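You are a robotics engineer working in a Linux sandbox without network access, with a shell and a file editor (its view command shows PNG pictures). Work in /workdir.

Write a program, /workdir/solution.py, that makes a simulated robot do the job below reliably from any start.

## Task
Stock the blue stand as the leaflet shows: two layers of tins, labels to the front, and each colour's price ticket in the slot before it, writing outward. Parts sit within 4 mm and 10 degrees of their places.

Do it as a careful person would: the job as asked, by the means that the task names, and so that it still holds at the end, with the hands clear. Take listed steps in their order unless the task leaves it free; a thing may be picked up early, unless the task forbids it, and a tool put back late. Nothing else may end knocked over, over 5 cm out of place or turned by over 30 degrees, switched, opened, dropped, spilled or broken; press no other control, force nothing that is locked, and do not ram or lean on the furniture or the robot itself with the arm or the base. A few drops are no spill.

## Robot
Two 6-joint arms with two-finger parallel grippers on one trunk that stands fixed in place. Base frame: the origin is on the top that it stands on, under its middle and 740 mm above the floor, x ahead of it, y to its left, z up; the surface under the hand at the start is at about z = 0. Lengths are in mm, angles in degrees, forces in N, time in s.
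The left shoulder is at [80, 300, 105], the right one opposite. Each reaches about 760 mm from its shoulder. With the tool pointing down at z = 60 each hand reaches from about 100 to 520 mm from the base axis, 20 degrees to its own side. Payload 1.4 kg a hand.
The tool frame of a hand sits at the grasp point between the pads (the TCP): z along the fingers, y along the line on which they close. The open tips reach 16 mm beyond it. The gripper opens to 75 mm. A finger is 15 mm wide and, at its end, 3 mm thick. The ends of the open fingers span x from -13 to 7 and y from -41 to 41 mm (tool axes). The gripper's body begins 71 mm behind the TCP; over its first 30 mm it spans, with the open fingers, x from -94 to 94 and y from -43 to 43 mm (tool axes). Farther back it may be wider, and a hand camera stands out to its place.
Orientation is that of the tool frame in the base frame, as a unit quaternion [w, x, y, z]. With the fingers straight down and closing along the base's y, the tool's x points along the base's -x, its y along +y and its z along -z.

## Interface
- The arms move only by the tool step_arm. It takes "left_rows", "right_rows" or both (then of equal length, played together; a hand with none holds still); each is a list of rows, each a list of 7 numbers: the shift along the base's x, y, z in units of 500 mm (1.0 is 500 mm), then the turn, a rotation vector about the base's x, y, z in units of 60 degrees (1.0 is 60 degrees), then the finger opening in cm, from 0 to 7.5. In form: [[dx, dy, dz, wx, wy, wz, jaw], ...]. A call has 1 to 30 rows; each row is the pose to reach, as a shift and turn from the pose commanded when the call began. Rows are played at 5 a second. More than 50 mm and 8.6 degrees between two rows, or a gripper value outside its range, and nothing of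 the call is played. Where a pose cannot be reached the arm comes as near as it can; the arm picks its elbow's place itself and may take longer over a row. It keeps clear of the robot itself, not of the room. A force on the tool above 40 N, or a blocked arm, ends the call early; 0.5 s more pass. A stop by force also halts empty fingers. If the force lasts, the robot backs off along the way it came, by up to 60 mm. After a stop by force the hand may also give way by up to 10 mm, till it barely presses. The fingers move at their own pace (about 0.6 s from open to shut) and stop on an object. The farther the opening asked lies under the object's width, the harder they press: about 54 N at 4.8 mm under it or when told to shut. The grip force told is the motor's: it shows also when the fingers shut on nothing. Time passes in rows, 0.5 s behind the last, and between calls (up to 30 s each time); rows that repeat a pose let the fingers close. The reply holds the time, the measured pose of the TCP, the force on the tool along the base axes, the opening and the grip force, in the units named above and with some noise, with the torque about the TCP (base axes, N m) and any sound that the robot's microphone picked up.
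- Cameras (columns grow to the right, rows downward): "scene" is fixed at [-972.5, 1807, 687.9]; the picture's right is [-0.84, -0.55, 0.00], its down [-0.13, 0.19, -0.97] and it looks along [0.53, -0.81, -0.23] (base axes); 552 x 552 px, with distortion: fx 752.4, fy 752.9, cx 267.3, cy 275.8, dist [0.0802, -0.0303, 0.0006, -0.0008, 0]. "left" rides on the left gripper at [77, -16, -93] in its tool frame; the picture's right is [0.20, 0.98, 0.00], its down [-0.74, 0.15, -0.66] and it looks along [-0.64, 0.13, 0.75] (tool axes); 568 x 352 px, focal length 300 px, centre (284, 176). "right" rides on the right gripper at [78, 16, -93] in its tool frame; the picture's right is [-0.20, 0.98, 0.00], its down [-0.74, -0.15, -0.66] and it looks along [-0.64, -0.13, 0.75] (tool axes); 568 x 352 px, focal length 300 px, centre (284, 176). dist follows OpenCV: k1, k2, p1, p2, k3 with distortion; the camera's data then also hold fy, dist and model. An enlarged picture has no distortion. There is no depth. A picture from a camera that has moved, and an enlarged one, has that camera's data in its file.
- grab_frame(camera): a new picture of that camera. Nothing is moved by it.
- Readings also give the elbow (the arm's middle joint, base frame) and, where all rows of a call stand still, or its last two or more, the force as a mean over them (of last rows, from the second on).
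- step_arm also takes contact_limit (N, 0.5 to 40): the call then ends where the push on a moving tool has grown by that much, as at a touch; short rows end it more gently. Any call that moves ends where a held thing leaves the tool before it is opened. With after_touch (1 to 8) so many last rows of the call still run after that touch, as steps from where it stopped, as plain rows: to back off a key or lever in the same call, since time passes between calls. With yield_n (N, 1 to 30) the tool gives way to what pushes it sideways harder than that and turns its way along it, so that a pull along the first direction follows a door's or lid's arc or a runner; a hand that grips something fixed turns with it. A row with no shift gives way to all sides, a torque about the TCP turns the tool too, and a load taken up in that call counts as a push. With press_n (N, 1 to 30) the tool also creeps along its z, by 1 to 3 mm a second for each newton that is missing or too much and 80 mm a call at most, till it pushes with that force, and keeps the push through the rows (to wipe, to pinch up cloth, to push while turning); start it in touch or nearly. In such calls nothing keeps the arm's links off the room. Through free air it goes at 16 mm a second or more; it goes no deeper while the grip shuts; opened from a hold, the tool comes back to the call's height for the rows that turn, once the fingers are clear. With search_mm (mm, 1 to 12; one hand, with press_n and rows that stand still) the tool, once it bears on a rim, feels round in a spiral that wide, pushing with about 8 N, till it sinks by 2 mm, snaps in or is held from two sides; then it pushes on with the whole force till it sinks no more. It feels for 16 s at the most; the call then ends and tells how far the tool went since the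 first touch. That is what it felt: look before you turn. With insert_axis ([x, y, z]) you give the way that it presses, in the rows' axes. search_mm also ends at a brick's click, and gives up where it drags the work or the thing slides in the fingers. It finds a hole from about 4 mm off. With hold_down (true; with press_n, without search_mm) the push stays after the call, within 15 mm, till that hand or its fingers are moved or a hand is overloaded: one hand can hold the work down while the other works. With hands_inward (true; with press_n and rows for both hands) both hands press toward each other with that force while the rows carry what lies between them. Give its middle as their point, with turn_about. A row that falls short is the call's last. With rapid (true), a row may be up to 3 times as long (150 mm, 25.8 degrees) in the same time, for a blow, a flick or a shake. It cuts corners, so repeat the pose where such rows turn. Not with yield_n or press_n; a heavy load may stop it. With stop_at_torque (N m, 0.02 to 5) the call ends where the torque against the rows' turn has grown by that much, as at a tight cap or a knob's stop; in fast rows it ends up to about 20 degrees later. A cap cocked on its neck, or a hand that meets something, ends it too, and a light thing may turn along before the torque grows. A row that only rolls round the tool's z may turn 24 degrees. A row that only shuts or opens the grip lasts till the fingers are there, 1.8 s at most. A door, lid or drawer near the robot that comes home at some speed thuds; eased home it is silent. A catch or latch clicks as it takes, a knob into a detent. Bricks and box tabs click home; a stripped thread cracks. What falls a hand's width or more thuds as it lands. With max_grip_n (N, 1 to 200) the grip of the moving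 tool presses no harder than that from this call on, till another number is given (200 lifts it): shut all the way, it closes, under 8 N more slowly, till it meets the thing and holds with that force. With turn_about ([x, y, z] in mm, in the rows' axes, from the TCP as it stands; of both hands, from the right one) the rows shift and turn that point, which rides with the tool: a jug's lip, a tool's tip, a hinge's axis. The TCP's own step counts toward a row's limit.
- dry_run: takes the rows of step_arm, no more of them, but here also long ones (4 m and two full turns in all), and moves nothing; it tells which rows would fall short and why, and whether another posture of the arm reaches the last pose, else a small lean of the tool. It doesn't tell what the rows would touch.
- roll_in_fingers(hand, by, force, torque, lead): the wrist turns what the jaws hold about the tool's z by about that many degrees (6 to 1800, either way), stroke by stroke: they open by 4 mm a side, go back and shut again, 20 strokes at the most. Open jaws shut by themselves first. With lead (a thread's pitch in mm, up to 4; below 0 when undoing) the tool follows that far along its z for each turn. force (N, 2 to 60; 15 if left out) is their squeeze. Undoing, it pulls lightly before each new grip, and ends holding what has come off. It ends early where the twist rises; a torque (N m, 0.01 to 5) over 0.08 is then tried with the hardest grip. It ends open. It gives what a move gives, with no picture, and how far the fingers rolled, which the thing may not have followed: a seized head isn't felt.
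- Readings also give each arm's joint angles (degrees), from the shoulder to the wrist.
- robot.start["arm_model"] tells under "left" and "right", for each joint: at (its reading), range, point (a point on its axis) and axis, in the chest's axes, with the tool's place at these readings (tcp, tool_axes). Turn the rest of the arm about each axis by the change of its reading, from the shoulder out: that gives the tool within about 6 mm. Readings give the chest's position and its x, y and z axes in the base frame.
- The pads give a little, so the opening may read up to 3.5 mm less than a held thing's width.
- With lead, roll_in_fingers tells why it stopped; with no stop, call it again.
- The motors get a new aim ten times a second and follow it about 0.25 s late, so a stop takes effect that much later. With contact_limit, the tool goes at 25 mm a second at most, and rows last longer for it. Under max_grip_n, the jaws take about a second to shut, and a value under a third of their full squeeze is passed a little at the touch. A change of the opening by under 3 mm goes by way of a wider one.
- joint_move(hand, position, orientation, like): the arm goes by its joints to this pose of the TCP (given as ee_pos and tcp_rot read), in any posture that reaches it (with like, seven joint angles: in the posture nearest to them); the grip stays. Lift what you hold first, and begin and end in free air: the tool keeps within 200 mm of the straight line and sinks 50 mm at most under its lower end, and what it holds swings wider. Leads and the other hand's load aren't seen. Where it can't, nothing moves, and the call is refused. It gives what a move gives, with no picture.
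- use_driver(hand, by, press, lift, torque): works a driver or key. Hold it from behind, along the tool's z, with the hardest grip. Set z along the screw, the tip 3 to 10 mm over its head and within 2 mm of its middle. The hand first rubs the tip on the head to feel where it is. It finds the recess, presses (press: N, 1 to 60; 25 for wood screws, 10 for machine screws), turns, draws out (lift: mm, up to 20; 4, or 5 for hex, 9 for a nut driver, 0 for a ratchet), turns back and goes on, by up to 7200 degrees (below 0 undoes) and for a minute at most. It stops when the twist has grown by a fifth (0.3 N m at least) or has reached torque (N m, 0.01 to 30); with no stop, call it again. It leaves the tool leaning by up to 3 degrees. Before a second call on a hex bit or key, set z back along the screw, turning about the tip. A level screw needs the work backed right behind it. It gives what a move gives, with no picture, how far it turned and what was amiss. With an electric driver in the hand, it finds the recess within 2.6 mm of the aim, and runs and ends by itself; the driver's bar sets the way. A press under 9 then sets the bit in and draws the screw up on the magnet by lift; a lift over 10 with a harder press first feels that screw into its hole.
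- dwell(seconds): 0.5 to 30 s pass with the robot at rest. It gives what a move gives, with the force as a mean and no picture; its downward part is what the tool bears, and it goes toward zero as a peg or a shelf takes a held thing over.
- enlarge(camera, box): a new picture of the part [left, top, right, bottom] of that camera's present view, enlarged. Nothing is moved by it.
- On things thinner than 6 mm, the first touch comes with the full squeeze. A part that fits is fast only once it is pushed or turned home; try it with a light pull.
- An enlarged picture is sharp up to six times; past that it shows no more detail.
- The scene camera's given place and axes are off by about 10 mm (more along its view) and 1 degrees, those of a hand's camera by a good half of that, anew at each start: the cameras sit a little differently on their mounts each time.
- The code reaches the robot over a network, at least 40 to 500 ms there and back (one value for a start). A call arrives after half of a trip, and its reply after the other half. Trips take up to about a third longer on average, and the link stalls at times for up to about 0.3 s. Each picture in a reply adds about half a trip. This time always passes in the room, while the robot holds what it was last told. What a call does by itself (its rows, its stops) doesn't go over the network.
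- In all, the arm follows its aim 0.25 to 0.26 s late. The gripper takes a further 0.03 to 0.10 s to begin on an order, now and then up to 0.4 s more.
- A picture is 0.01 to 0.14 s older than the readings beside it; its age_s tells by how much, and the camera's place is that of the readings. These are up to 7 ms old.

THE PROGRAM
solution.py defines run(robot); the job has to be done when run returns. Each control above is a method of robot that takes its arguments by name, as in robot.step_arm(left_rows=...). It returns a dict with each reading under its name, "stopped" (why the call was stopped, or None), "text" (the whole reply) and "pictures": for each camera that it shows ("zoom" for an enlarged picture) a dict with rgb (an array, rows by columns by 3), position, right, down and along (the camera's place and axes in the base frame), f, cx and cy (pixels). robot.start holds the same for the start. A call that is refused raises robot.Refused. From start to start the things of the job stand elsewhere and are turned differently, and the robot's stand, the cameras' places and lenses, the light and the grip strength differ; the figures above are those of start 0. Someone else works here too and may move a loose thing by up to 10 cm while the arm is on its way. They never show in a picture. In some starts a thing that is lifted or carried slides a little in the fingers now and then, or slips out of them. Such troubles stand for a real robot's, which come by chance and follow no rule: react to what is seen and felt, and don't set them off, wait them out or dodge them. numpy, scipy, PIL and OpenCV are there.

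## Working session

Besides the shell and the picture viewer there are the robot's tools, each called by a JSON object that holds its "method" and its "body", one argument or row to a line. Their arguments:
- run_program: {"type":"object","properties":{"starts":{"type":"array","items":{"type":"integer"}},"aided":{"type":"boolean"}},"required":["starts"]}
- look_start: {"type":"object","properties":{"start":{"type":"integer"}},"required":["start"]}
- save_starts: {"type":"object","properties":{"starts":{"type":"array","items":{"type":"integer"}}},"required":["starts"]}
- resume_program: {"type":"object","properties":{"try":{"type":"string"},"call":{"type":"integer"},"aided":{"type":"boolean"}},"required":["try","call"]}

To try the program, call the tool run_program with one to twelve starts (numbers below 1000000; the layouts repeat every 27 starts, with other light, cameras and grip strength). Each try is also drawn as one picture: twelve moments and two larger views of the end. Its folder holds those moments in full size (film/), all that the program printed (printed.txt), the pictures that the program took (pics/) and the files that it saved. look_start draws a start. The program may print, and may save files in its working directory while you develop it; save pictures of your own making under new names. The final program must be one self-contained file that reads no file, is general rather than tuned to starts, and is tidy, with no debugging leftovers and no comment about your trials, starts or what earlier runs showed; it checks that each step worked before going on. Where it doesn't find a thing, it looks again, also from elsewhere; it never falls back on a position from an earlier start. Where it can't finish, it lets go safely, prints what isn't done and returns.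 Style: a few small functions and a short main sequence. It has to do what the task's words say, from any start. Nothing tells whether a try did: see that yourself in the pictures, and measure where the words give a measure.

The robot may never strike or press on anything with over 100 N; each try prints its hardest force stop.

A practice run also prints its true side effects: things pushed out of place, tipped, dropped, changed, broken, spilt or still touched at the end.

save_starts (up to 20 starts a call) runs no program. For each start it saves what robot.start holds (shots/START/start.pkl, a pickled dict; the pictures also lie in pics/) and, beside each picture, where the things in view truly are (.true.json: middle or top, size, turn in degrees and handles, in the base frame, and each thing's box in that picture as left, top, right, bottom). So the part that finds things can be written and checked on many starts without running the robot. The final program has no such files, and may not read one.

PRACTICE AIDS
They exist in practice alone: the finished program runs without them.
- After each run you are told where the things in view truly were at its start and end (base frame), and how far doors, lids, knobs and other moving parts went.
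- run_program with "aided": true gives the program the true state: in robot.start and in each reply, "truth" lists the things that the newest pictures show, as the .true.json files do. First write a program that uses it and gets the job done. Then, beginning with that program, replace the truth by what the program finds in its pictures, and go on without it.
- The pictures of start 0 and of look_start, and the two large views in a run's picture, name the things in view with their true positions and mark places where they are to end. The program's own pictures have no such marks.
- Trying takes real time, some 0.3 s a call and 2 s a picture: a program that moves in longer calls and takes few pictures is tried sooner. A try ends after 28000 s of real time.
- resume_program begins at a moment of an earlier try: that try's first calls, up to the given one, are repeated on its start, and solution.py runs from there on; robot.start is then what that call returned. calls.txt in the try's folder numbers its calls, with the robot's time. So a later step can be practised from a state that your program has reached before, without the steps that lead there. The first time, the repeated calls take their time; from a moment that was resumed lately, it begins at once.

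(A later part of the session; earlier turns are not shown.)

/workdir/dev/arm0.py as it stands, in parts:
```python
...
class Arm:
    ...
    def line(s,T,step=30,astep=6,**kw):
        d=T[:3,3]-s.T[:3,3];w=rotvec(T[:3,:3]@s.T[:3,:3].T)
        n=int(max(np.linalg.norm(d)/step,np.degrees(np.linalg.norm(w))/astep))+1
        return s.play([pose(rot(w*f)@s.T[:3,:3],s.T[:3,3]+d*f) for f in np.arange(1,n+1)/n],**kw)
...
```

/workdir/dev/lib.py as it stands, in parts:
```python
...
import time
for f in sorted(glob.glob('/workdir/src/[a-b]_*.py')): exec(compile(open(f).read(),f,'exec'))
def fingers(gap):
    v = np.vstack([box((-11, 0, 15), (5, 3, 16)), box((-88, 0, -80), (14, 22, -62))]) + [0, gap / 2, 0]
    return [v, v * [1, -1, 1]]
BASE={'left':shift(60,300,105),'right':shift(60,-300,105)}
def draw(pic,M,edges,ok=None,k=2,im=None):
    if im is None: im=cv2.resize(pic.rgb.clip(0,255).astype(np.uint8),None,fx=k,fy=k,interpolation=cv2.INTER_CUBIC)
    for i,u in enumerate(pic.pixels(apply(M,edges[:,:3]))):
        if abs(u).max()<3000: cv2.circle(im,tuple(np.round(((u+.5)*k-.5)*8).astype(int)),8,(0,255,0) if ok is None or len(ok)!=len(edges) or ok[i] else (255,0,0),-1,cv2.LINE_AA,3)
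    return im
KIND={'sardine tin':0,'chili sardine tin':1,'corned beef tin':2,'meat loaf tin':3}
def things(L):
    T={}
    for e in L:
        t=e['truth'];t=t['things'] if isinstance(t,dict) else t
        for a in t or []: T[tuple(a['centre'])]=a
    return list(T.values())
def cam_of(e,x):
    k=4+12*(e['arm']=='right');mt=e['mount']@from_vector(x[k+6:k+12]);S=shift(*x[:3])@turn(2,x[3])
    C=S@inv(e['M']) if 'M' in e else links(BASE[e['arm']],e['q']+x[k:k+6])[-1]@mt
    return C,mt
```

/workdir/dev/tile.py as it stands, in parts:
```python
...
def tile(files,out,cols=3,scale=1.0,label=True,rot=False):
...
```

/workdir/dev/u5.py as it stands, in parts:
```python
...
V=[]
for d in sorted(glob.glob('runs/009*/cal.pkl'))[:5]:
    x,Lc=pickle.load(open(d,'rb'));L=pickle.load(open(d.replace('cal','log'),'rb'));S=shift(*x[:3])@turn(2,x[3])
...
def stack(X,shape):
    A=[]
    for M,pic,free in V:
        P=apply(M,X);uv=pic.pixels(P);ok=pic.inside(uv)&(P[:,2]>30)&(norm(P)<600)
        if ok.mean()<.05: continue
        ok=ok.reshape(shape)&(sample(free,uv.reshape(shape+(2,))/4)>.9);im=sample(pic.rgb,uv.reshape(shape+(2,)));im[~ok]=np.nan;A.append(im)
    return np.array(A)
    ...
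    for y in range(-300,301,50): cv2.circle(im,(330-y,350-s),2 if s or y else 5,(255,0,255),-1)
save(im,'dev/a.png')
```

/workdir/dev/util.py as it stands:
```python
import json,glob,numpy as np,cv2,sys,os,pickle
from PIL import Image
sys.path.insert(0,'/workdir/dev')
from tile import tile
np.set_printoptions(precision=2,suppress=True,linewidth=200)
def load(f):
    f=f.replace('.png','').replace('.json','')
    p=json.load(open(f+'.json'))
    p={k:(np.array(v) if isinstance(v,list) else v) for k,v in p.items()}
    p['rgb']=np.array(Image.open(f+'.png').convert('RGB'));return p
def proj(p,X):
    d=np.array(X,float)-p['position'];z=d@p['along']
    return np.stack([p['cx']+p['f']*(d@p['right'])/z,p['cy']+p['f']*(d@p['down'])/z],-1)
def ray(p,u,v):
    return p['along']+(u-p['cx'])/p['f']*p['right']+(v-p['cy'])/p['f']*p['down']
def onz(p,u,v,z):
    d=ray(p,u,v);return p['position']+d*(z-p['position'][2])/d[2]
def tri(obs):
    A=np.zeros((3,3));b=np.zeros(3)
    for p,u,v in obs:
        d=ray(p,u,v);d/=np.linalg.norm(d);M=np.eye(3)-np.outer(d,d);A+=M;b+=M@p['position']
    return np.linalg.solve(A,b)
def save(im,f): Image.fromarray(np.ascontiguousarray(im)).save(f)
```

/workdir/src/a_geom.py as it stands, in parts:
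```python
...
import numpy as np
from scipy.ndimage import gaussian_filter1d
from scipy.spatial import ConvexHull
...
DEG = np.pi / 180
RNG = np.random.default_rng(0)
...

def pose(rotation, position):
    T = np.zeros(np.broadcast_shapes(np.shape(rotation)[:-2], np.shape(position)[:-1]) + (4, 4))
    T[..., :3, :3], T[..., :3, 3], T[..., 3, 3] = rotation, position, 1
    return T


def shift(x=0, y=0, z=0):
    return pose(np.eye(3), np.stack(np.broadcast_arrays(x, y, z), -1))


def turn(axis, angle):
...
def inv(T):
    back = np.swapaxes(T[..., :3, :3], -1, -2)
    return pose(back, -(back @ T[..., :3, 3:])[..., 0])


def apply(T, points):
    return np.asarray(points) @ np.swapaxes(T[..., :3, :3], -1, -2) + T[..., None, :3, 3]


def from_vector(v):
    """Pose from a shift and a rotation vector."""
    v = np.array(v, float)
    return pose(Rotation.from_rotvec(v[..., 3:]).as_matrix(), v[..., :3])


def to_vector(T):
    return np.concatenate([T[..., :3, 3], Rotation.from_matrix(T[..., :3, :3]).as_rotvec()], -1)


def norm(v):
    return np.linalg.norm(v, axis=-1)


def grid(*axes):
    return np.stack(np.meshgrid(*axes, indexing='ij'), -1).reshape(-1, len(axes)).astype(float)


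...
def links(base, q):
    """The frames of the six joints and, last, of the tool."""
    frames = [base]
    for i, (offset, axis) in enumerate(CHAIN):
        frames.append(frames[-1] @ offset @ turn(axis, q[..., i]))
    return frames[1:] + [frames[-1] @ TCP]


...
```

{"method": "run_program", "body": {
  "starts": [0,2,9]
}}

```text
start 0: the program ran to its end; ended at 360 s after 166 calls; force stops 0; side effects: none; picture: runs/010_start0/film.png
truly, at the start (base frame, mm): sardine tin middle [209.0, -417.0, 48.0], turned -124.0 degrees; sardine tin middle [226.0, 406.0, 48.0], turned -68.0 degrees; sardine tin middle [359.0, -499.0, 48.0], turned -111.0 degrees; sardine tin middle [368.0, 318.0, 48.0], turned -32.0 degrees; price ticket middle [156.0, -61.0, 29.0], turned -72.0 degrees; chili sardine tin middle [285.0, -374.0, 48.0], turned -112.0 degrees; chili sardine tin middle [210.0, -334.0, 48.0], turned -117.0 degrees; chili sardine tin middle [285.0, -458.0, 48.0], turned -20.0 degrees; chili sardine tin middle [220.0, 241.0, 48.0], turned -45.0 degrees; price ticket middle [94.0, 128.0, 29.0], turned -72.0 degrees; corned beef tin middle [368.0, 235.0, 48.0], turned -151.0 degrees; corned beef tin middle [293.0, 279.0, 48.0], turned -100.0 degrees; corned beef tin middle [375.0, 400.0, 48.0], turned -86.0 degrees; price ticket middle [188.0, -156.0, 29.0], turned -72.0 degrees; meat loaf tin middle [357.0, -331.0, 48.0], turned -56.0 degrees; meat loaf tin middle [299.0, 362.0, 48.0], turned -107.0 degrees
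truly, at the end (base frame, mm): sardine tin middle [209.0, -417.0, 48.0], turned -124.0 degrees; sardine tin middle [226.0, 406.0, 48.0], turned -68.0 degrees; sardine tin middle [359.0, -499.0, 48.0], turned -111.0 degrees; sardine tin middle [368.0, 318.0, 48.0], turned -32.0 degrees; price ticket middle [156.0, -61.0, 29.0], turned -72.0 degrees; chili sardine tin middle [285.0, -374.0, 48.0], turned -112.0 degrees; chili sardine tin middle [210.0, -334.0, 48.0], turned -117.0 degrees; chili sardine tin middle [285.0, -458.0, 48.0], turned -20.0 degrees; chili sardine tin middle [220.0, 241.0, 48.0], turned -45.0 degrees; price ticket middle [94.0, 128.0, 29.0], turned -72.0 degrees; corned beef tin middle [368.0, 235.0, 48.0], turned -151.0 degrees; corned beef tin middle [293.0, 279.0, 48.0], turned -100.0 degrees; corned beef tin middle [375.0, 400.0, 48.0], turned -86.0 degrees; price ticket middle [188.0, -156.0, 29.0], turned -72.0 degrees; meat loaf tin middle [357.0, -331.0, 48.0], turned -56.0 degrees; meat loaf tin middle [299.0, 362.0, 48.0], turned -107.0 degrees

start 2: the program ran to its end; ended at 366 s after 166 calls; force stops 0; side effects: none; picture: runs/010_start2/film.png
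truly, at the start (base frame, mm): sardine tin middle [213.0, -512.0, 48.0], turned -129.0 degrees; sardine tin middle [240.0, 303.0, 48.0], turned -70.0 degrees; sardine tin middle [355.0, -607.0, 48.0], turned -116.0 degrees; sardine tin middle [380.0, 211.0, 48.0], turned -33.0 degrees; price ticket middle [168.0, -204.0, 29.0], turned -99.0 degrees; chili sardine tin middle [292.0, -476.0, 48.0], turned -117.0 degrees; chili sardine tin middle [221.0, -429.0, 48.0], turned -122.0 degrees; chili sardine tin middle [285.0, -559.0, 48.0], turned -25.0 degrees; chili sardine tin middle [228.0, 138.0, 48.0], turned -47.0 degrees; price ticket middle [201.0, -8.0, 29.0], turned -99.0 degrees; corned beef tin middle [377.0, 127.0, 48.0], turned -153.0 degrees; corned beef tin middle [207.0, -594.0, 48.0], turned -115.0 degrees; corned beef tin middle [303.0, 174.0, 48.0], turned -102.0 degrees; corned beef tin middle [388.0, 293.0, 48.0], turned -88.0 degrees; price ticket middle [152.0, -303.0, 29.0], turned -99.0 degrees; meat loaf tin middle [368.0, -439.0, 48.0], turned -61.0 degrees
truly, at the end (base frame, mm): sardine tin middle [213.0, -512.0, 48.0], turned -129.0 degrees; sardine tin middle [240.0, 303.0, 48.0], turned -70.0 degrees; sardine tin middle [355.0, -607.0, 48.0], turned -116.0 degrees; sardine tin middle [380.0, 211.0, 48.0], turned -33.0 degrees; price ticket middle [168.0, -204.0, 29.0], turned -99.0 degrees; chili sardine tin middle [292.0, -476.0, 48.0], turned -117.0 degrees; chili sardine tin middle [221.0, -429.0, 48.0], turned -122.0 degrees; chili sardine tin middle [285.0, -559.0, 48.0], turned -25.0 degrees; chili sardine tin middle [228.0, 138.0, 48.0], turned -47.0 degrees; price ticket middle [201.0, -8.0, 29.0], turned -99.0 degrees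; corned beef tin middle [377.0, 127.0, 48.0], turned -153.0 degrees; corned beef tin middle [207.0, -594.0, 48.0], turned -115.0 degrees; corned beef tin middle [303.0, 174.0, 48.0], turned -102.0 degrees; corned beef tin middle [388.0, 293.0, 48.0], turned -88.0 degrees; price ticket middle [152.0, -303.0, 29.0], turned -99.0 degrees; meat loaf tin middle [368.0, -439.0, 48.0], turned -61.0 degrees

start 9: the program ran to its end; ended at 340 s after 166 calls; force stops 0; side effects: none; picture: runs/010_start9/film.png
truly, at the start (base frame, mm): sardine tin middle [265.0, -522.0, 48.0], turned -121.0 degrees; sardine tin middle [297.0, 314.0, 48.0], turned -78.0 degrees; sardine tin middle [419.0, -594.0, 48.0], turned -107.0 degrees; sardine tin middle [422.0, 203.0, 48.0], turned -41.0 degrees; price ticket middle [150.0, -236.0, 29.0], turned -90.0 degrees; chili sardine tin middle [338.0, -475.0, 48.0], turned -109.0 degrees; chili sardine tin middle [260.0, -439.0, 48.0], turned -113.0 degrees; chili sardine tin middle [343.0, -558.0, 48.0], turned -17.0 degrees; chili sardine tin middle [262.0, 152.0, 48.0], turned -55.0 degrees; price ticket middle [149.0, -37.0, 29.0], turned -90.0 degrees; corned beef tin middle [408.0, 121.0, 48.0], turned -161.0 degrees; corned beef tin middle [271.0, -604.0, 48.0], turned -106.0 degrees; corned beef tin middle [342.0, 177.0, 48.0], turned -109.0 degrees; corned beef tin middle [442.0, 283.0, 48.0], turned -96.0 degrees; price ticket middle [150.0, -336.0, 29.0], turned -90.0 degrees; meat loaf tin middle [407.0, -427.0, 48.0], turned -53.0 degrees
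truly, at the end (base frame, mm): sardine tin middle [265.0, -522.0, 48.0], turned -121.0 degrees; sardine tin middle [297.0, 314.0, 48.0], turned -78.0 degrees; sardine tin middle [419.0, -594.0, 48.0], turned -107.0 degrees; sardine tin middle [422.0, 203.0, 48.0], turned -41.0 degrees; price ticket middle [150.0, -236.0, 29.0], turned -90.0 degrees; chili sardine tin middle [338.0, -475.0, 48.0], turned -109.0 degrees; chili sardine tin middle [260.0, -439.0, 48.0], turned -113.0 degrees; chili sardine tin middle [343.0, -558.0, 48.0], turned -17.0 degrees; chili sardine tin middle [262.0, 152.0, 48.0], turned -55.0 degrees; price ticket middle [149.0, -37.0, 29.0], turned -90.0 degrees; corned beef tin middle [408.0, 121.0, 48.0], turned -161.0 degrees; corned beef tin middle [271.0, -604.0, 48.0], turned -106.0 degrees; corned beef tin middle [342.0, 177.0, 48.0], turned -109.0 degrees; corned beef tin middle [442.0, 283.0, 48.0], turned -96.0 degrees; price ticket middle [150.0, -336.0, 29.0], turned -90.0 degrees; meat loaf tin middle [407.0, -427.0, 48.0], turned -53.0 degrees
```

```bash
cd /workdir; export OMP_NUM_THREADS=1; python3 -c "import matplotlib" ; cat > dev/u6.py <<'E'
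from lib import *
from scipy.optimize import least_squares
import matplotlib;matplotlib.use('Agg');import matplotlib.pyplot as plt
fig,ax=plt.subplots(3,6,figsize=(17,8));r=0
for d in sorted(glob.glob('runs/010*/log.pkl')):
    LOG=pickle.load(open(d,'rb'))
    for name in ('left','right'):
        L=[l for l in LOG if l[0]==name][4:-1];A=np.array([l[3] for l in L])/DEG;Q=np.array([l[4] for l in L])/DEG;s=''
        for j in range(6):
            f=lambda p:Q[1:,j]-np.clip(Q[:-1,j],A[1:,j]-p[0]-p[1],A[1:,j]-p[0]+p[1])
            p=least_squares(f,[0,.2],loss='soft_l1',f_scale=.05).x;s+=' b%.2f d%.2f r%.2f |'%(*p,f(p).std())
            if name=='left': ax[r,j].scatter((A[1:,j]-Q[:-1,j]),(A-Q)[1:,j],s=9,c=[l[2] for l in L[1:]]);ax[r,j].set_xlim(-3,3);ax[r,j].set_ylim(-.8,.8);ax[r,j].grid()
        print(d[5:15],name,s,np.median(np.diff([l[5] for l in L])))
    r+=1
plt.tight_layout();plt.savefig('dev/a.png',dpi=90)
E
python3 dev/u6.py
```

```text
Traceback (most recent call last):
  File "<string>", line 1, in <module>
    import matplotlib
ModuleNotFoundError: No module named 'matplotlib'
Traceback (most recent call last):
  File "/workdir/dev/u6.py", line 3, in <module>
    import matplotlib;matplotlib.use('Agg');import matplotlib.pyplot as plt
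    ^^^^^^^^^^^^^^^^^
ModuleNotFoundError: No module named 'matplotlib'
```

```bash
cd /workdir; export OMP_NUM_THREADS=1; cat > dev/u6.py <<'E'
from lib import *
from scipy.optimize import least_squares
ims=[]
for d in sorted(glob.glob('runs/010*/log.pkl')):
    LOG=pickle.load(open(d,'rb'))
    for name in ('left','right'):
        L=[l for l in LOG if l[0]==name][4:-1];A=np.array([l[3] for l in L])/DEG;Q=np.array([l[4] for l in L])/DEG;s=''
        for j in range(6):
            f=lambda p:Q[1:,j]-np.clip(Q[:-1,j],A[1:,j]-p[0]-p[1],A[1:,j]-p[0]+p[1])
            p=least_squares(f,[0,.2],loss='soft_l1',f_scale=.05).x;s+=' b%.2f d%.2f r%.2f |'%(*p,f(p).std())
            if name=='left':
                im=np.full((240,270,3),255,np.uint8)
                for k in range(-3,4): cv2.line(im,(135+k*45,0),(135+k*45,240),(200,200,200));cv2.line(im,(0,120+k*30),(270,120+k*30),(200,200,200))
                for x,y,l in zip(A[1:,j]-Q[:-1,j],(A-Q)[1:,j],L[1:]): cv2.circle(im,(int(135+np.clip(x,-2.9,2.9)*45),int(120-y*150)),2,(255,0,0) if l[2] else (0,0,255),-1)
                ims.append(im)
        print(d[5:15],name,s,np.median(np.diff([l[5] for l in L])))
tile(ims,'dev/a.png',6)
E
python3 dev/u6.py
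```

```text
010_start0 left  b-0.00 d0.14 r0.08 | b-0.14 d0.25 r0.14 | b0.00 d0.17 r0.15 | b-0.02 d0.26 r0.17 | b-0.01 d0.29 r0.13 | b-0.02 d0.15 r0.15 | 1.700000000000017
010_start0 right  b0.02 d0.09 r0.09 | b0.48 d0.25 r0.12 | b-1.45 d0.17 r0.15 | b1.12 d0.23 r0.16 | b0.22 d0.31 r0.13 | b-0.10 d0.19 r0.14 | 1.6999999999999886
010_start2 left  b-0.00 d0.11 r0.12 | b-0.02 d0.21 r0.16 | b-0.11 d0.14 r0.15 | b0.02 d0.22 r0.15 | b0.03 d0.26 r0.15 | b-0.07 d0.14 r0.14 | 1.7000000000000028
010_start2 right  b0.05 d0.13 r0.10 | b-0.08 d0.28 r0.14 | b-0.09 d0.18 r0.16 | b0.03 d0.23 r0.15 | b0.16 d0.37 r0.14 | b0.08 d0.10 r0.17 | 1.700000000000017
010_start9 left  b0.07 d0.15 r0.12 | b-0.14 d0.28 r0.15 | b-0.00 d0.18 r0.13 | b0.04 d0.22 r0.15 | b0.09 d0.32 r0.15 | b0.09 d0.16 r0.14 | 1.5999999999999943
010_start9 right  b-0.02 d0.15 r0.13 | b-0.04 d0.23 r0.13 | b-0.12 d0.12 r0.16 | b0.08 d0.19 r0.16 | b-0.01 d0.29 r0.16 | b-0.01 d0.09 r0.17 | 1.5999999999999943
```

View /workdir/dev/a.png

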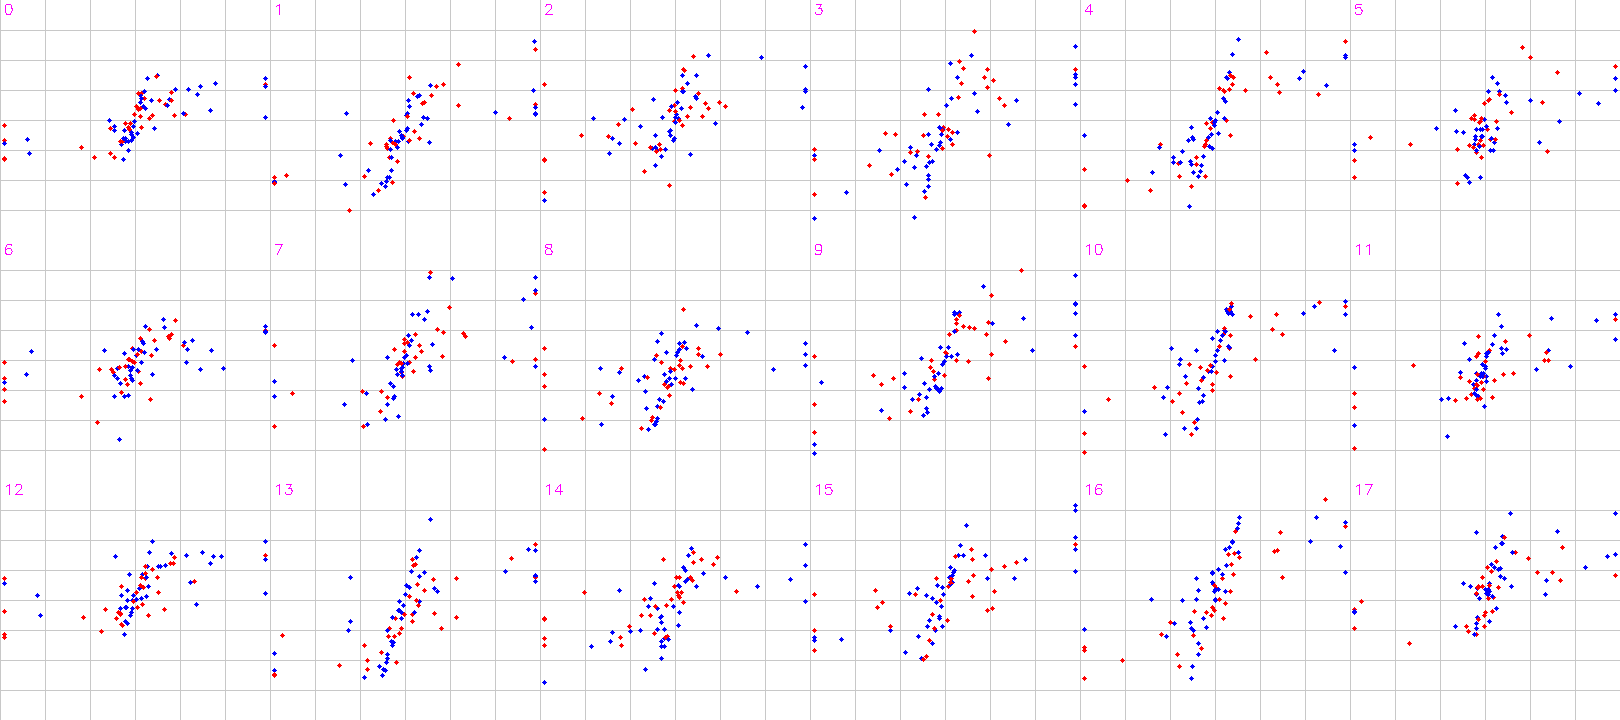

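```bash
cd /workdir; export OMP_NUM_THREADS=1; cat > dev/u7.py <<'E'
from lib import *
from scipy.optimize import least_squares
for d in sorted(glob.glob('runs/010*/log.pkl')):
    LOG=pickle.load(open(d,'rb'))
    for name in ('left','right'):
        L=[l for l in LOG if l[0]==name][4:-1];A=np.array([l[3] for l in L])/DEG;Q=np.array([l[4] for l in L])/DEG;J=np.array([l[6] for l in L]);s=''
        rep=np.nonzero((abs(np.diff(A,axis=0)).max(1)==0))[0]
        if d.count('start0') and name=='left': print(np.c_[Q,J][:3])
        X=np.c_[J,np.ones(len(J))];c=np.linalg.lstsq(X,Q,rcond=None)[0];Q2=X@c
        T=links(BASE[name],Q*DEG)[-1]
        print('repeat q',(Q[rep+1]-Q[rep]).std(0),'J',(J[rep+1]-J[rep]).std(0),'pose',to_vector(inv(T[rep])@T[rep+1]).std(0)/np.repeat([1,DEG],3),'q-J',(Q-Q2).std(0))
        Pd=Q.copy()
        for j in range(6):
            f=lambda p:Q[1:,j]-np.clip(Q[:-1,j],A[1:,j]-p[0]-p[1],A[1:,j]-p[0]+p[1])
            p=least_squares(f,[0,.2],loss='soft_l1',f_scale=.05).x;Pd[1:,j]-=f(p)
        print('   cart resid',(links(BASE[name],Pd*DEG)[-1]-T)[1:,:3,3].std(0),' no model',(links(BASE[name],A*DEG)[-1]-T)[1:,:3,3].std(0))
E
python3 dev/u7.py; sed -n 8,10p runs/010_start0/calls.txt | cut -c1-400
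```

```text
[[-35.51  -5.09  78.25  91.62  19.86  51.57  35.5   -5.2    0.    92.1   77.7   70.1  -51.5 ]
 [-35.36  -5.14  78.31  91.54  19.91  51.69  35.4   -5.1    0.    92.1   77.7   70.1  -51.7 ]
 [-34.87  -4.64  78.03  91.45  19.79  52.05  34.8   -4.6    0.    91.7   77.8   70.1  -52.2 ]]
repeat q [0.03 0.04 0.04 0.05 0.06 0.03] J [0.06 0.   0.   0.03 0.   0.   0.03] pose [0.04 0.04 0.04 0.06 0.03 0.01] q-J [0.04 0.06 0.07 0.06 0.06 0.07]
   cart resid [0.54 0.49 0.56]  no model [1.09 0.89 0.95]
repeat q [0.06 0.03 0.03 0.03 0.02 0.03] J [0.07 0.03 0.   0.   0.05 0.03 0.  ] pose [0.14 0.16 0.09 0.03 0.04 0.04] q-J [0.05 0.05 0.06 0.06 0.05 0.06]
   cart resid [0.51 0.48 0.6 ]  no model [1.03 1.04 1.19]
repeat q [0.   0.   0.01 0.01 0.   0.  ] J [0.   0.03 0.   0.   0.   0.   0.  ] pose [0.01 0.   0.03 0.   0.   0.  ] q-J [0.05 0.06 0.07 0.06 0.06 0.06]
   cart resid [0.58 0.48 0.55]  no model [1.01 0.82 0.92]
repeat q [0.02 0.01 0.02 0.02 0.01 0.02] J [0.03 0.05 0.   0.03 0.03 0.   0.05] pose [0.09 0.07 0.07 0.   0.   0.  ] q-J [0.05 0.05 0.07 0.06 0.06 0.06]
   cart resid [0.47 0.49 0.74]  no model [1.06 0.99 1.2 ]
repeat q [0.01 0.01 0.02 0.02 0.   0.01] J [0.   0.   0.   0.   0.   0.03 0.  ] pose [0.04 0.03 0.06 0.   0.   0.  ] q-J [0.04 0.05 0.06 0.05 0.06 0.06]
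   cart resid [0.54 0.51 0.66]  no model [1.09 0.76 1.09]
repeat q [0.06 0.02 0.06 0.04 0.01 0.02] J [0.07 0.05 0.   0.05 0.   0.   0.  ] pose [0.27 0.16 0.12 0.01 0.   0.05] q-J [0.04 0.05 0.06 0.07 0.05 0.07]
   cart resid [0.64 0.56 0.65]  no model [1.01 0.9  1.19]
8 25.7 s step_arm
9 28.0 s step_arm
10 29.3 s step_arm
```

```bash
cd /workdir; export OMP_NUM_THREADS=1; python3 - <<'E'
import pickle,numpy as np
print({k:round(float(v),1) for k,v in pickle.load(open('dev/g.pkl','rb')).items()})
L=pickle.load(open('runs/009_start0/log.pkl','rb'));print({k:v for k,v in L[3]['pic'].items() if k!='rgb'})
E
cp src/b_vision.py dev/b_vision_old.py
cat > src/b_vision.py <<'E'


# ---------------------------------------------------------------- solids (convex, as rows of planes)

def box(low, high):
    return grid(*zip(low, high))


def prism(profile, *ys):
    """The corners at both ends of a profile in x and z."""
    return np.array([[(x, y, z) for x, z in profile] for y in ys], float)


def hull(points):
    return np.unique(ConvexHull(np.reshape(points, (-1, 3))).equations.round(7), axis=0)


def block(low, high):
    return hull(box(low, high))


def placed(T, solids):
    return [solid @ inv(T) for solid in solids]


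def distance(solids, points):
    """From each point to the nearest solid; a little short near corners."""
    flat = np.c_[points.reshape(-1, 3), np.ones(points.size // 3)].astype(np.float32)
    solids = [s.astype(np.float32) for s in solids]
    parts = [np.min([(s @ part.T).max(0) for s in solids], 0) for part in np.array_split(flat, len(flat) // 8000 + 1)]
    return np.concatenate(parts).reshape(points.shape[:-1])


def first_hit(solids, rays):
    """How far rays from the origin get, in multiples of their length."""
    nearest = np.full(rays.size // 3, np.inf)
    for s in solids:
        slope = s[:, :3] @ rays.reshape(-1, 3).T + 1e-12
        t = -s[:, 3:] / slope
        enter, leave = np.where(slope < 0, t, 0).max(0), np.where(slope > 0, t, np.inf).min(0)
        nearest = np.where(enter < leave, np.minimum(enter, nearest), nearest)
    return nearest.reshape(rays.shape[:-1])


def segment(a, b, step):
    """Points along a line and the direction at each, as rows of six."""
    n = int(norm(b - a) / step) + (norm(b - a) > 2)
    return np.array([np.r_[a + (b - a) * (k + .5) / n, (b - a) / norm(b - a)] for k in range(n)]).reshape(-1, 6)


def outline(corners, step):
    return np.vstack([segment(a, b, step) for a, b in zip(corners, np.roll(corners, -1, 0))])


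def wires(ends, step):
    """All edges of a prism."""
    return np.vstack([outline(end, step) for end in ends] + [segment(a, b, 1.3 * step) for a, b in zip(*ends)])


def tinted(edges, colour):
    """Edges with the colour weights of the step expected across them (zeros: any step)."""
    return np.c_[edges, np.broadcast_to(colour, (len(edges), 3))]


# ---------------------------------------------------------------- fitting models to pictures

class Picture:
    """A hand camera's picture. M always stands for a model's pose in this camera's frame."""

    def __init__(self, data):
        self.rgb = np.array(data['rgb'], np.float32)
        self.rgb *= 170 / np.percentile(self.rgb[::4, ::4].mean(-1), 90)
        self.f, self.centre = data['f'], np.array([data['cx'], data['cy']]) - .5
        self.size = np.array(self.rgb.shape[1::-1])
        axes = Rotation.from_matrix(np.transpose([data['right'], data['down'], data['along']]))
        self.camera, self.hand = pose(axes.as_matrix(), data['position']), []

    def pixels(self, points):
        return points[..., :2] / np.maximum(points[..., 2:], 1) * self.f + self.centre

    def rays(self, pixels):
        return np.concatenate([(pixels - self.centre) / self.f, np.ones_like(pixels[..., :1])], -1)

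    def inside(self, pixels, rim=2):
        return ((pixels >= rim) & (pixels <= self.size - 1 - rim)).all(-1)

    def across(self, M, edges):
        """Where a model's edge points show, and the unit normals there."""
        at = self.pixels(apply(M, edges[:, :3]))
        along = self.pixels(apply(M, edges[:, :3] + .5 * edges[:, 3:6])) - at
        return at, along[:, ::-1] * [1, -1] / (norm(along)[:, None] + 1e-9)

    def unhidden(self, points, solids, rim=0):
        """Which points (camera frame) show, with that many pixels to spare."""
        at = self.pixels(points)
        shown = self.inside(at) & (points[..., 2] > 20)
        around = at[shown] + rim * np.array([[[1, 0]], [[-1, 0]], [[0, 1]], [[0, -1]]])[:4 if rim else 1]
        shown[shown] = (first_hit(solids, self.rays(around)) > points[shown][:, 2]).all(0)
        return shown


def sample(image, pixels):
    flat = pixels.reshape(-1, pixels.shape[-2], 2).astype(np.float32)
    values = cv2.remap(image, flat, None, cv2.INTER_LINEAR, borderMode=cv2.BORDER_REPLICATE)
    return values.reshape(pixels.shape[:-1] + image.shape[2:])


def spread(*deviations):
    """Covariance of a pose from its deviations: three in mm, three in degrees."""
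    return np.diag((np.array(deviations) * np.repeat([1, DEG], 3)) ** 2)


def blur_for(picture, M, covariance, points):
    """By how many pixels the points in view may be off."""
    probes = apply(M @ from_vector(RNG.multivariate_normal(np.zeros(6), covariance, 30)), points)
    seen = picture.inside(picture.pixels(probes.mean(0))) & (probes[..., 2].min(0) > 20)
    return np.median(norm(picture.pixels(probes).std(0))[seen]) if seen.any() else 0


def search(score, covariance, blurs, count):
    """Cross-entropy search, from coarse to fine, for the move with the best score(moves, blur, mean)."""
    mean, scatter, weight = np.zeros(6), covariance, np.linalg.inv(covariance)
    for k, blur in enumerate(blurs):
        moves = RNG.multivariate_normal(mean, scatter, count if k else 5 * count)
        scores = score(moves, blur, mean) - .003 * (moves @ weight * moves).sum(1)
        best = moves[np.argsort(-scores)[:25]]
        mean, scatter = best.mean(0), 1.3 * np.cov(best.T) + .03 * scatter
    return mean


def strength(steps, weights):
    return np.where(weights.any(-1), (steps * weights).sum(-1), .6 * norm(steps))


def seek(picture, M, edges_at, covariance):
    """Bring a model's edges near to the steps in the picture."""
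    def score(moves, blur, mean):
        edges = edges_at(M @ from_vector(mean))[::2]
        if len(edges) < 5:
            return np.zeros(len(moves))
        normal = picture.across(M @ from_vector(mean), edges)[1] * blur
        at, image = picture.pixels(apply(M @ from_vector(moves), edges[:, :3])), cv2.GaussianBlur(picture.rgb, (0, 0), blur)
        return np.tanh(strength(sample(image, at + normal) - sample(image, at - normal), edges[:, 6:]) / 30).mean(-1)
    doubt = blur_for(picture, M, covariance, edges_at(M)[:, :3])
    return M @ from_vector(search(score, covariance, np.geomspace(np.clip(doubt / 2, 1.5, 7), 1.2, 7), 250))


def find_edges(picture, M, edges, reach):
    """Look along each edge's normal for its step."""
    at, normal = picture.across(M, edges)
    steps = np.arange(-reach - 3, reach + 3.1, .5)
    line = at[:, None] + steps[:, None] * normal[:, None]
    colours = sum(sample(picture.rgb, line + k * normal[:, None, ::-1] * [1, -1]) for k in (-.8, 0, .8)) / 3
    height = strength(2 * gaussian_filter1d(colours, 1.4, axis=1, order=1), edges[:, None, 6:])
    peak = (height > np.roll(height, 1, 1)) & (height >= np.roll(height, -1, 1)) & (height > 3)
    peak &= picture.inside(line, 1) & (abs(steps) <= reach)
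    row, k = np.arange(len(at)), (peak * np.minimum(height, 20) * (1 - .5 * abs(steps) / reach)).argmax(1)
    a, b, c = (height[row, k + i] for i in (-1, 0, 1))
    offset = steps[k] + .25 * (a - c) / np.minimum(a - 2 * b + c, -1e-6)
    return peak[row, k], at + normal * offset[:, None], normal


def refine(picture, M, edges_at, prior, covariance, reaches):
    """Fit M to a model's edges. Gives the pose, what the picture tells of it, and which edges fit."""
    weight = np.linalg.inv(covariance)
    for reach in reaches:
        edges = edges_at(M)
        if len(edges) < 10:
            return M, np.zeros((6, 6)), np.zeros(1, bool)
        found, target, normal = find_edges(picture, M, edges, reach)
        for _ in range(3):
            points = apply(M, edges[:, :3])
            error = ((target - picture.pixels(points)) * normal).sum(1)
            push = np.c_[normal, -(normal * points[:, :2]).sum(1) / points[:, 2]] * picture.f / points[:, 2:] @ M[:3, :3]
            J = np.c_[push, np.cross(edges[:, :3], push)]
            trust = found / (1 + (4 * error / reach) ** 2)
            information = J.T * trust @ J
            gradient = J.T @ (trust * error) - weight @ to_vector(inv(prior) @ M)
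            M = M @ from_vector(np.linalg.solve(information + weight, gradient))
    return M, information, found & (abs(error) < .8)


def silhouette(picture, M, solids, edges, colour):
    """Those edges that bound the solids in the picture, with the step expected there."""
    at, normal = picture.across(M, edges)
    hits = first_hit(placed(M, solids), picture.rays(at + np.array([1.5, -1.5, .1, -.1])[:, None, None] * normal))
    depth, clear = apply(M, edges[:, :3])[:, 2], np.isinf(hits)
    keep = (clear[0] != clear[1]) & (clear[2] | clear[3]) & (abs(hits[:2].min(0) - depth) < .06 * depth)
    return tinted(edges, np.outer(np.where(clear[0], -1, 1), colour))[keep]


# ---------------------------------------------------------------- the stand: its frame is the world's
# The origin lies on the table under the middle of the row, x points to the back and y to the left.

FLOOR, RAIL_TOP, SLOT_X, WALL_Y, PITCH = 18, 20, -72, 224.1, 55.5
SLOT_YS = PITCH * np.array([3, 1, -1, -3])
BLUE, DARK = np.array([-1, 0, 1]), -np.ones(3) / 3
SIDE_WALL = ([(-58.9, 18), (-58.9, 40.2), (20.7, 48.4), (63.6, 48.4), (63.6, 18)],
             [(20.7, 48.4), (50.8, 83), (63.6, 83), (63.6, 48.4)])
BLUE_PARTS = [  # the ticket rail, two guide strips, the cap of the back, the side walls
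    prism([(-80.5, 0), (-80.5, RAIL_TOP), (-62.3, RAIL_TOP), (-62.3, 18)], -240, 240),
    prism([(-37.5, 18), (-37.5, 21.1), (-32.6, 21.1), (-30, 18)], -WALL_Y, WALL_Y),
    prism([(38.6, 18), (38.6, 21.4), (33.4, 21.4), (30, 18)], -WALL_Y, WALL_Y),
    prism([(61.1, 85.3), (60.4, 86), (60.4, 96.1), (61.1, 96.8), (74.1, 96.8), (74.8, 96.1), (74.8, 85.3)], -238.8, 238.8),
] + [prism(profile, s * WALL_Y, s * 239.7) for profile in SIDE_WALL for s in (1, -1)]
BLUE_SOLIDS = [hull(part) for part in BLUE_PARTS]
BLUE_EDGES = np.vstack([wires(part, 6) for part in BLUE_PARTS])
SLOT = np.array([(-2.5, -34.25, 0), (2.5, -34.25, 0), (2.5, 34.25, 0), (-2.5, 34.25, 0)]) + (SLOT_X, 0, RAIL_TOP)
SLOT_EDGES = tinted(np.vstack([segment(SLOT[i - 1], SLOT[i], 2 if i % 2 else 10) + (0, y, 0, 0, 0, 0)
                               for y in SLOT_YS for i in range(4)]), DARK)
STAND_PATCHES = np.vstack(  # points with a weight for being blue
    [np.c_[grid([x], np.linspace(-215, 215, 15), [z]), [w] * 15] for x, z, w in (
        (-78, 20, 2), (-66, 20, 1), (-50, 18, -2), (-35, 21, 1), (-18, 18, -1), (18, 18, -1), (35, 21, 1),
        (50, 18, -1), (68, 98, 2), (-95, 0, -2))]
    + [np.c_[grid(np.linspace(-55, 15, 6), [y, -y], [z]), [w] * 12] for y, z, w in (
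        (234, 44, 4), (200, 18, -2), (265, 30, -2))])


def stand_edges(picture, M, blockers):
    slots = SLOT_EDGES[picture.unhidden(apply(M, SLOT_EDGES[:, :3] + [0, 0, 1]), placed(M, BLUE_SOLIDS[3:]))]
    edges = BLUE_EDGES[picture.inside(picture.pixels(apply(M, BLUE_EDGES[:, :3])))]
    edges = np.vstack([silhouette(picture, M, BLUE_SOLIDS, edges, BLUE), slots])
    return edges[picture.unhidden(apply(M, edges[:, :3]), blockers, 4)]


def fit_stand(picture, covariance, blockers):
    """The stand's pose, from a camera pose that is about as far off as the covariance says."""
    M = prior = inv(picture.camera)
    doubt = blur_for(picture, M, covariance, STAND_PATCHES[:, :3])
    if doubt > 6:
        blueness = picture.rgb @ BLUE / (picture.rgb.sum(-1) + 60)
        blue = np.clip((blueness - np.percentile(blueness, 30) - .09) * 25, 0, 1).astype(np.float32)

        def score(moves, blur, mean):
            at = picture.pixels(apply(prior @ from_vector(moves), STAND_PATCHES[:, :3]))
            return sample(cv2.GaussianBlur(blue, (0, 0), blur), at) * picture.inside(at) @ STAND_PATCHES[:, 3] / 100
        M = M @ from_vector(search(score, covariance, np.geomspace(min(doubt / 3, 9), 1.2, 10), 800))
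    return refine(picture, M, lambda M: stand_edges(picture, M, blockers), prior, covariance, (8, 5, 3, 2, 2))
E
cat > src/c_things.py <<'E'


# ---------------------------------------------------------------- tins and tickets (the front of each faces its -x)

COLOURS = 'green', 'red', 'yellow', 'orange'  # from left to right, as on the leaflet
HUES = np.array([165, 352, 48, 24])
TINTS = np.array([(-1, .6, .4), (1, -.6, -.4), (.4, .6, -1), (1, -.5, -.5)])
TIN_HALF, TIN_RADIUS, LABEL_RADIUS, LABEL_HALF, TRAY = 43.75, 26.9, 26.6, 40, 4
LEVELS = np.array([TRAY, FLOOR, FLOOR + 2 * TIN_HALF]) + TIN_HALF  # of a tin's middle: tray, first and second layer
PULL_TURNS = np.array([-70, -29, 0, 31]) * DEG  # of each kind's ring pull against its label
PULL_SIDE = [(15.5, 2), (14.3, 5.5), (11, 8.6), (2, 9.3), (-4, 8.6), (-10, 7.2), (-15, 4.8), (-19, 1.5)]
PULL = outline(np.array([(x, s * y, 40.5) for s in (1, -1) for x, y in PULL_SIDE[::s]]), 3)
PANELS = (-154.7, -87.5, -19.5, 32), (90.4, 146, -19, 3.8)  # white fields of a label: azimuths, heights


def kinds(rgb):
    """For each colour the kind that it belongs to, or -1."""
    hue, saturation, value = cv2.cvtColor(rgb.reshape(1, -1, 3), cv2.COLOR_RGB2HSV)[0].T
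    off = abs((hue[:, None] - HUES + 180) % 360 - 180)
    return np.where((saturation > .45) & (value > 25) & (off.min(1) < 25), off.argmin(1), -1).reshape(rgb.shape[:-1])


def wall(azimuth, z, radius=LABEL_RADIUS):
    azimuth, z = np.broadcast_arrays(azimuth, z)
    return np.stack([-radius * np.cos(azimuth), -radius * np.sin(azimuth), z], -1)


def ring(azimuths, z, radius=LABEL_RADIUS):
    return np.c_[wall(azimuths, z, radius), wall(azimuths + np.pi / 2, 0, 1)]


def seam(azimuth, zs):
    return np.c_[wall(azimuth, zs), np.tile([0, 0, 1], (len(zs), 1))]


def facing(points, eye):
    """The cosine at which points on a tin's wall are seen."""
    return ((eye - points) * points * [1, 1, 0]).sum(-1) / norm(eye - points) / LABEL_RADIUS


def yaw(T):
    return np.arctan2(T[1, 0], T[0, 0])


class Thing:
    def __init__(self, kind, T):
        self.kind, self.pose = kind, T

    def solids(self):
        return placed(self.pose, [self.SOLID])

    def fit(self, picture, prior, covariance, blockers):
        """Find the pose near the prior one; tells whether the picture bears it out."""
        def edges_at(M):
            edges = self.edges(picture, M)
            return edges[picture.unhidden(apply(M, edges[:, :3]), blockers, 2)]
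        M = inv(picture.camera) @ prior
        M, _, good = refine(picture, seek(picture, M, edges_at, covariance), edges_at, M, covariance, (4, 3, 2))
        self.quality = good.sum(), good.mean()
        if good.sum() > 25 and good.mean() > .5:
            self.pose = picture.camera @ M
            return True
        return False


class Tin(Thing):
    AROUND = np.arange(0, 360, 5) * DEG
    SOLID = hull([wall(AROUND[::6], z, 27.5) for z in (-TIN_HALF, TIN_HALF)])

    def edges(self, picture, M):
        eye, tint = inv(M)[:3, 3], TINTS[self.kind]
        rims = [ring(self.AROUND, s * (TIN_HALF - .4), TIN_RADIUS) for s in (1, -1)]
        plain = [rim[(facing(rim[:, :3], eye) < 0) == (s * eye[2] > TIN_HALF)] for rim, s in zip(rims, (1, -1))]
        if norm(eye[:2]) > .3 * norm(eye):
            middle, half = np.arctan2(-eye[1], -eye[0]), np.arccos(LABEL_RADIUS / norm(eye[:2]))
            plain += [seam(middle + s * half, np.arange(-38, 39, 3)) for s in (1, -1)]
        label = [tinted(ring(self.AROUND, s * LABEL_HALF), -s * tint) for s in (1, -1)]
        for left, right, low, high in PANELS:
            azimuths, zs = np.linspace(left, right, 12)[1:-1] * DEG, np.arange(low + 2, high - 1, 2)
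            label += [tinted(ring(azimuths, high), tint), tinted(ring(azimuths, low), -tint),
                      tinted(seam(left * DEG, zs), tint), tinted(seam(right * DEG, zs), -tint)]
        label = np.vstack(label)
        pull = (PULL.reshape(-1, 3) @ turn(2, PULL_TURNS[self.kind])[:3, :3].T).reshape(-1, 6)
        over_rim = pull[:, :3] + (eye - pull[:, :3]) * 3.3 / max(eye[2] - 40.5, .1)
        return np.vstack([tinted(np.vstack(plain), 0), label[facing(label[:, :3], eye) > .25],
                          tinted(pull[norm(over_rim[:, :2]) < 24], (0, .3, .7))])


def find_lids(picture, z):
    """Where round lids show at this height: a ring filter on the picture's plan view."""
    camera, ahead = picture.camera[:3, 3], picture.camera[:3, 2]
    if camera[2] < z + 40:
        return []
    corner = camera[:2] + ahead[:2] * min((camera[2] - z) / max(-ahead[2], .1), 250) - 240
    points = apply(inv(picture.camera), grid(corner[0] + np.arange(480), corner[1] + np.arange(480), [z])).reshape(480, 480, 3)
    coarse = points[2::4, 2::4]
    shown = np.kron(picture.unhidden(coarse, picture.hand) & (norm(coarse) < min(2.4 * (camera[2] - z), 450)), np.ones((4, 4)))
    down, right = np.gradient(cv2.GaussianBlur(np.log(sample(picture.rgb, picture.pixels(points)) + 25), (0, 0), .7), axis=(0, 1))
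    grain = ((down + 1j * right) ** 2).sum(-1)
    offsets = np.arange(-29, 30)[:, None] + 1j * np.arange(-29, 30)
    hoop = np.clip(2.2 - abs(abs(offsets) - 26), 0, 1)
    cover = fftconvolve(shown, hoop, 'same') / hoop.sum()
    score = fftconvolve(grain / (abs(grain) + .004) * shown, hoop * np.exp(-2j * np.angle(offsets)), 'same').real
    score *= (cover > .7) / np.maximum(cover, .7) / hoop.sum()
    return [shift(*(corner + at), z - TIN_HALF) for at in np.argwhere((score == maximum_filter(score, 41)) & (score > .4))]


def read_tin(picture, T, blockers):
    """The tin that stands at T: its kind from the label's colour, its turn from the ring pull. None if unclear."""
    M = inv(picture.camera) @ T
    points = wall(*grid(Tin.AROUND, np.arange(5, 36, 5)).T)
    points = apply(M, points[facing(points, inv(M)[:3, 3]) > .25])
    points = points[picture.unhidden(points, blockers, 2)]
    if len(points) < 20 or picture.unhidden(apply(M, PULL[:, :3]), blockers).mean() < .85:
        return None
    votes = np.bincount(kinds(sample(picture.rgb, picture.pixels(points))) + 1, minlength=5)[1:]
    if votes.max() < max(12, .7 * votes.sum()):
        return None
    moves = from_vector(grid([-1.5, 0, 1.5], [-1.5, 0, 1.5], [0], [0], [0], np.arange(0, 360, 4) * DEG))
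    inward = 1.2 * np.cross([0, 0, 1], PULL[:, 3:])
    inner, outer = (sample(picture.rgb[..., 2], picture.pixels(apply(M @ moves, PULL[:, :3] + s * inward))) for s in (1, -1))
    best = moves[np.tanh((inner - outer) / 30).sum(1).argmax()]
    tin = Tin(votes.argmax(), T @ turn(2, yaw(best) - PULL_TURNS[votes.argmax()]))
    return tin if tin.fit(picture, tin.pose, spread(2, 2, 2, .4, .4, 4), blockers) else None
E
sed -i 's/from scipy.ndimage import gaussian_filter1d/from scipy.ndimage import gaussian_filter1d, maximum_filter\nfrom scipy.signal import fftconvolve/' src/a_geom.py
sed -i "s/src\/\[a-b\]_\*.py/src\/[a-z]_*.py/" dev/lib.py
cat > dev/u8.py <<'E'
from lib import *
R=[];ims=[];tt=[0,0,0];bad=[]
for d in sorted(glob.glob('runs/009*/cal.pkl')):
    x,Lc=pickle.load(open(d,'rb'));L=pickle.load(open(d.replace('cal','log'),'rb'));th=[t for t in things(L) if 'tin' in t['name']];XY=np.array([t['centre'][:2] for t in th]);W=shift(310,round(x[1]/50)*50)@inv(shift(*x[:3])@turn(2,x[3]))
    for n,(e,ec) in enumerate(zip(L,Lc)):
        if n%2 and e['tag']=='stand': continue
        C,mt=cam_of(ec,x);pic=Picture(e['pic']);pic.camera=W@C;pic.hand=placed(inv(mt),[hull(f) for f in fingers(75)]+[block((-90,-60,-105),(0,60,-72))])
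        t0=time.time();F=find_lids(pic,91.4);tt[0]+=time.time()-t0;tt[2]+=1
        for T in F:
            bl=pic.hand+[s for U in F if U is not T for s in placed(inv(pic.camera)@U,[Tin.SOLID])];t0=time.time();tin=read_tin(pic,T,bl);tt[1]+=time.time()-t0
            k=norm(XY-T[:2,3]).argmin();hit=norm(XY[k]-T[:2,3])<20
            if tin is None: R.append([hit,0]+[np.nan]*8);continue
            dy=(yaw(tin.pose)/DEG-th[k]['yaw']-90+180)%360-180;R.append([hit,1,tin.kind,KIND[th[k]['name']],*(tin.pose[:3,3]-[*XY[k],47.75]),dy,*tin.quality])
            if not hit or abs(dy)>8 or tin.kind!=KIND[th[k]['name']] or len(R)%40==0:
                M=inv(pic.camera)@tin.pose;im=draw(pic,M,tin.edges(pic,M),None,3);u=(pic.pixels(M[:3,3])*3).astype(int);ims.append(np.pad(im,((120,120),(120,120),(0,0)))[max(u[1],0):u[1]+240,max(u[0],0):u[0]+240]);print(len(ims)-1,d[5:16],n,np.array(R[-1]))
R=np.array(R,float);print(tt,len(R),'true',R[:,0].sum(),'accepted',R[:,1].sum(),'false acc',((R[:,0]==0)&(R[:,1]==1)).sum());G=R[(R[:,0]==1)&(R[:,1]==1)]
for k in range(4): g=G[G[:,3]==k];print(k,len(g),(g[:,2]!=k).sum(),'med',np.median(g[:,4:],0),'sd',g[:,4:].std(0))
tile(ims[:28],'dev/a.png',7,rot=True)
E
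python3 dev/u8.py
```

```text
{'r1': 27.0, 'z1': 42.6, 'rb': 26.6, 'r2': 26.6, 'z2': 40.4, 'z3': -40.3, 'r4': 26.8, 'z4': -43.3, 'p0': -154.7, 'p1': -87.5, 'pb': -18.7, 'pt': 33.0, 'b0': 90.4, 'b1': 146.0, 'bb': -18.3, 'bt': 4.6, 't0': -56.0, 't1': 55.9, 'tb': 19.9, 'tt': 34.9}
{'position': array([285.4,  69.1, 351.7]), 'right': array([ 0.7799, -0.2828,  0.5584]), 'down': array([-0.6096, -0.5456,  0.5751]), 'along': array([ 0.1421, -0.7889, -0.5979]), 'f': 300.4, 'cx': 284.0, 'cy': 176.0, 'age_s': 0.038}Traceback (most recent call last):
  File "/workdir/dev/u8.py", line 1, in <module>
    from lib import *
  File "/workdir/dev/lib.py", line 4, in <module>
    for f in sorted(glob.glob('/workdir/src/[a-z]_*.py')): exec(compile(open(f).read(),f,'exec'))
                                                           ~~~~^^^^^^^^^^^^^^^^^^^^^^^^^^^^^^^^^^
  File "/workdir/src/c_things.py", line 66, in <module>
    class Tin(Thing):
    ...<19 lines>...
                              tinted(pull[norm(over_rim[:, :2]) < 24], (0, .3, .7))])
  File "/workdir/src/c_things.py", line 68, in Tin
    SOLID = hull([wall(AROUND[::6], z, 27.5) for z in (-TIN_HALF, TIN_HALF)])
                       ^^^^^^
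NameError: name 'AROUND' is not defined
```

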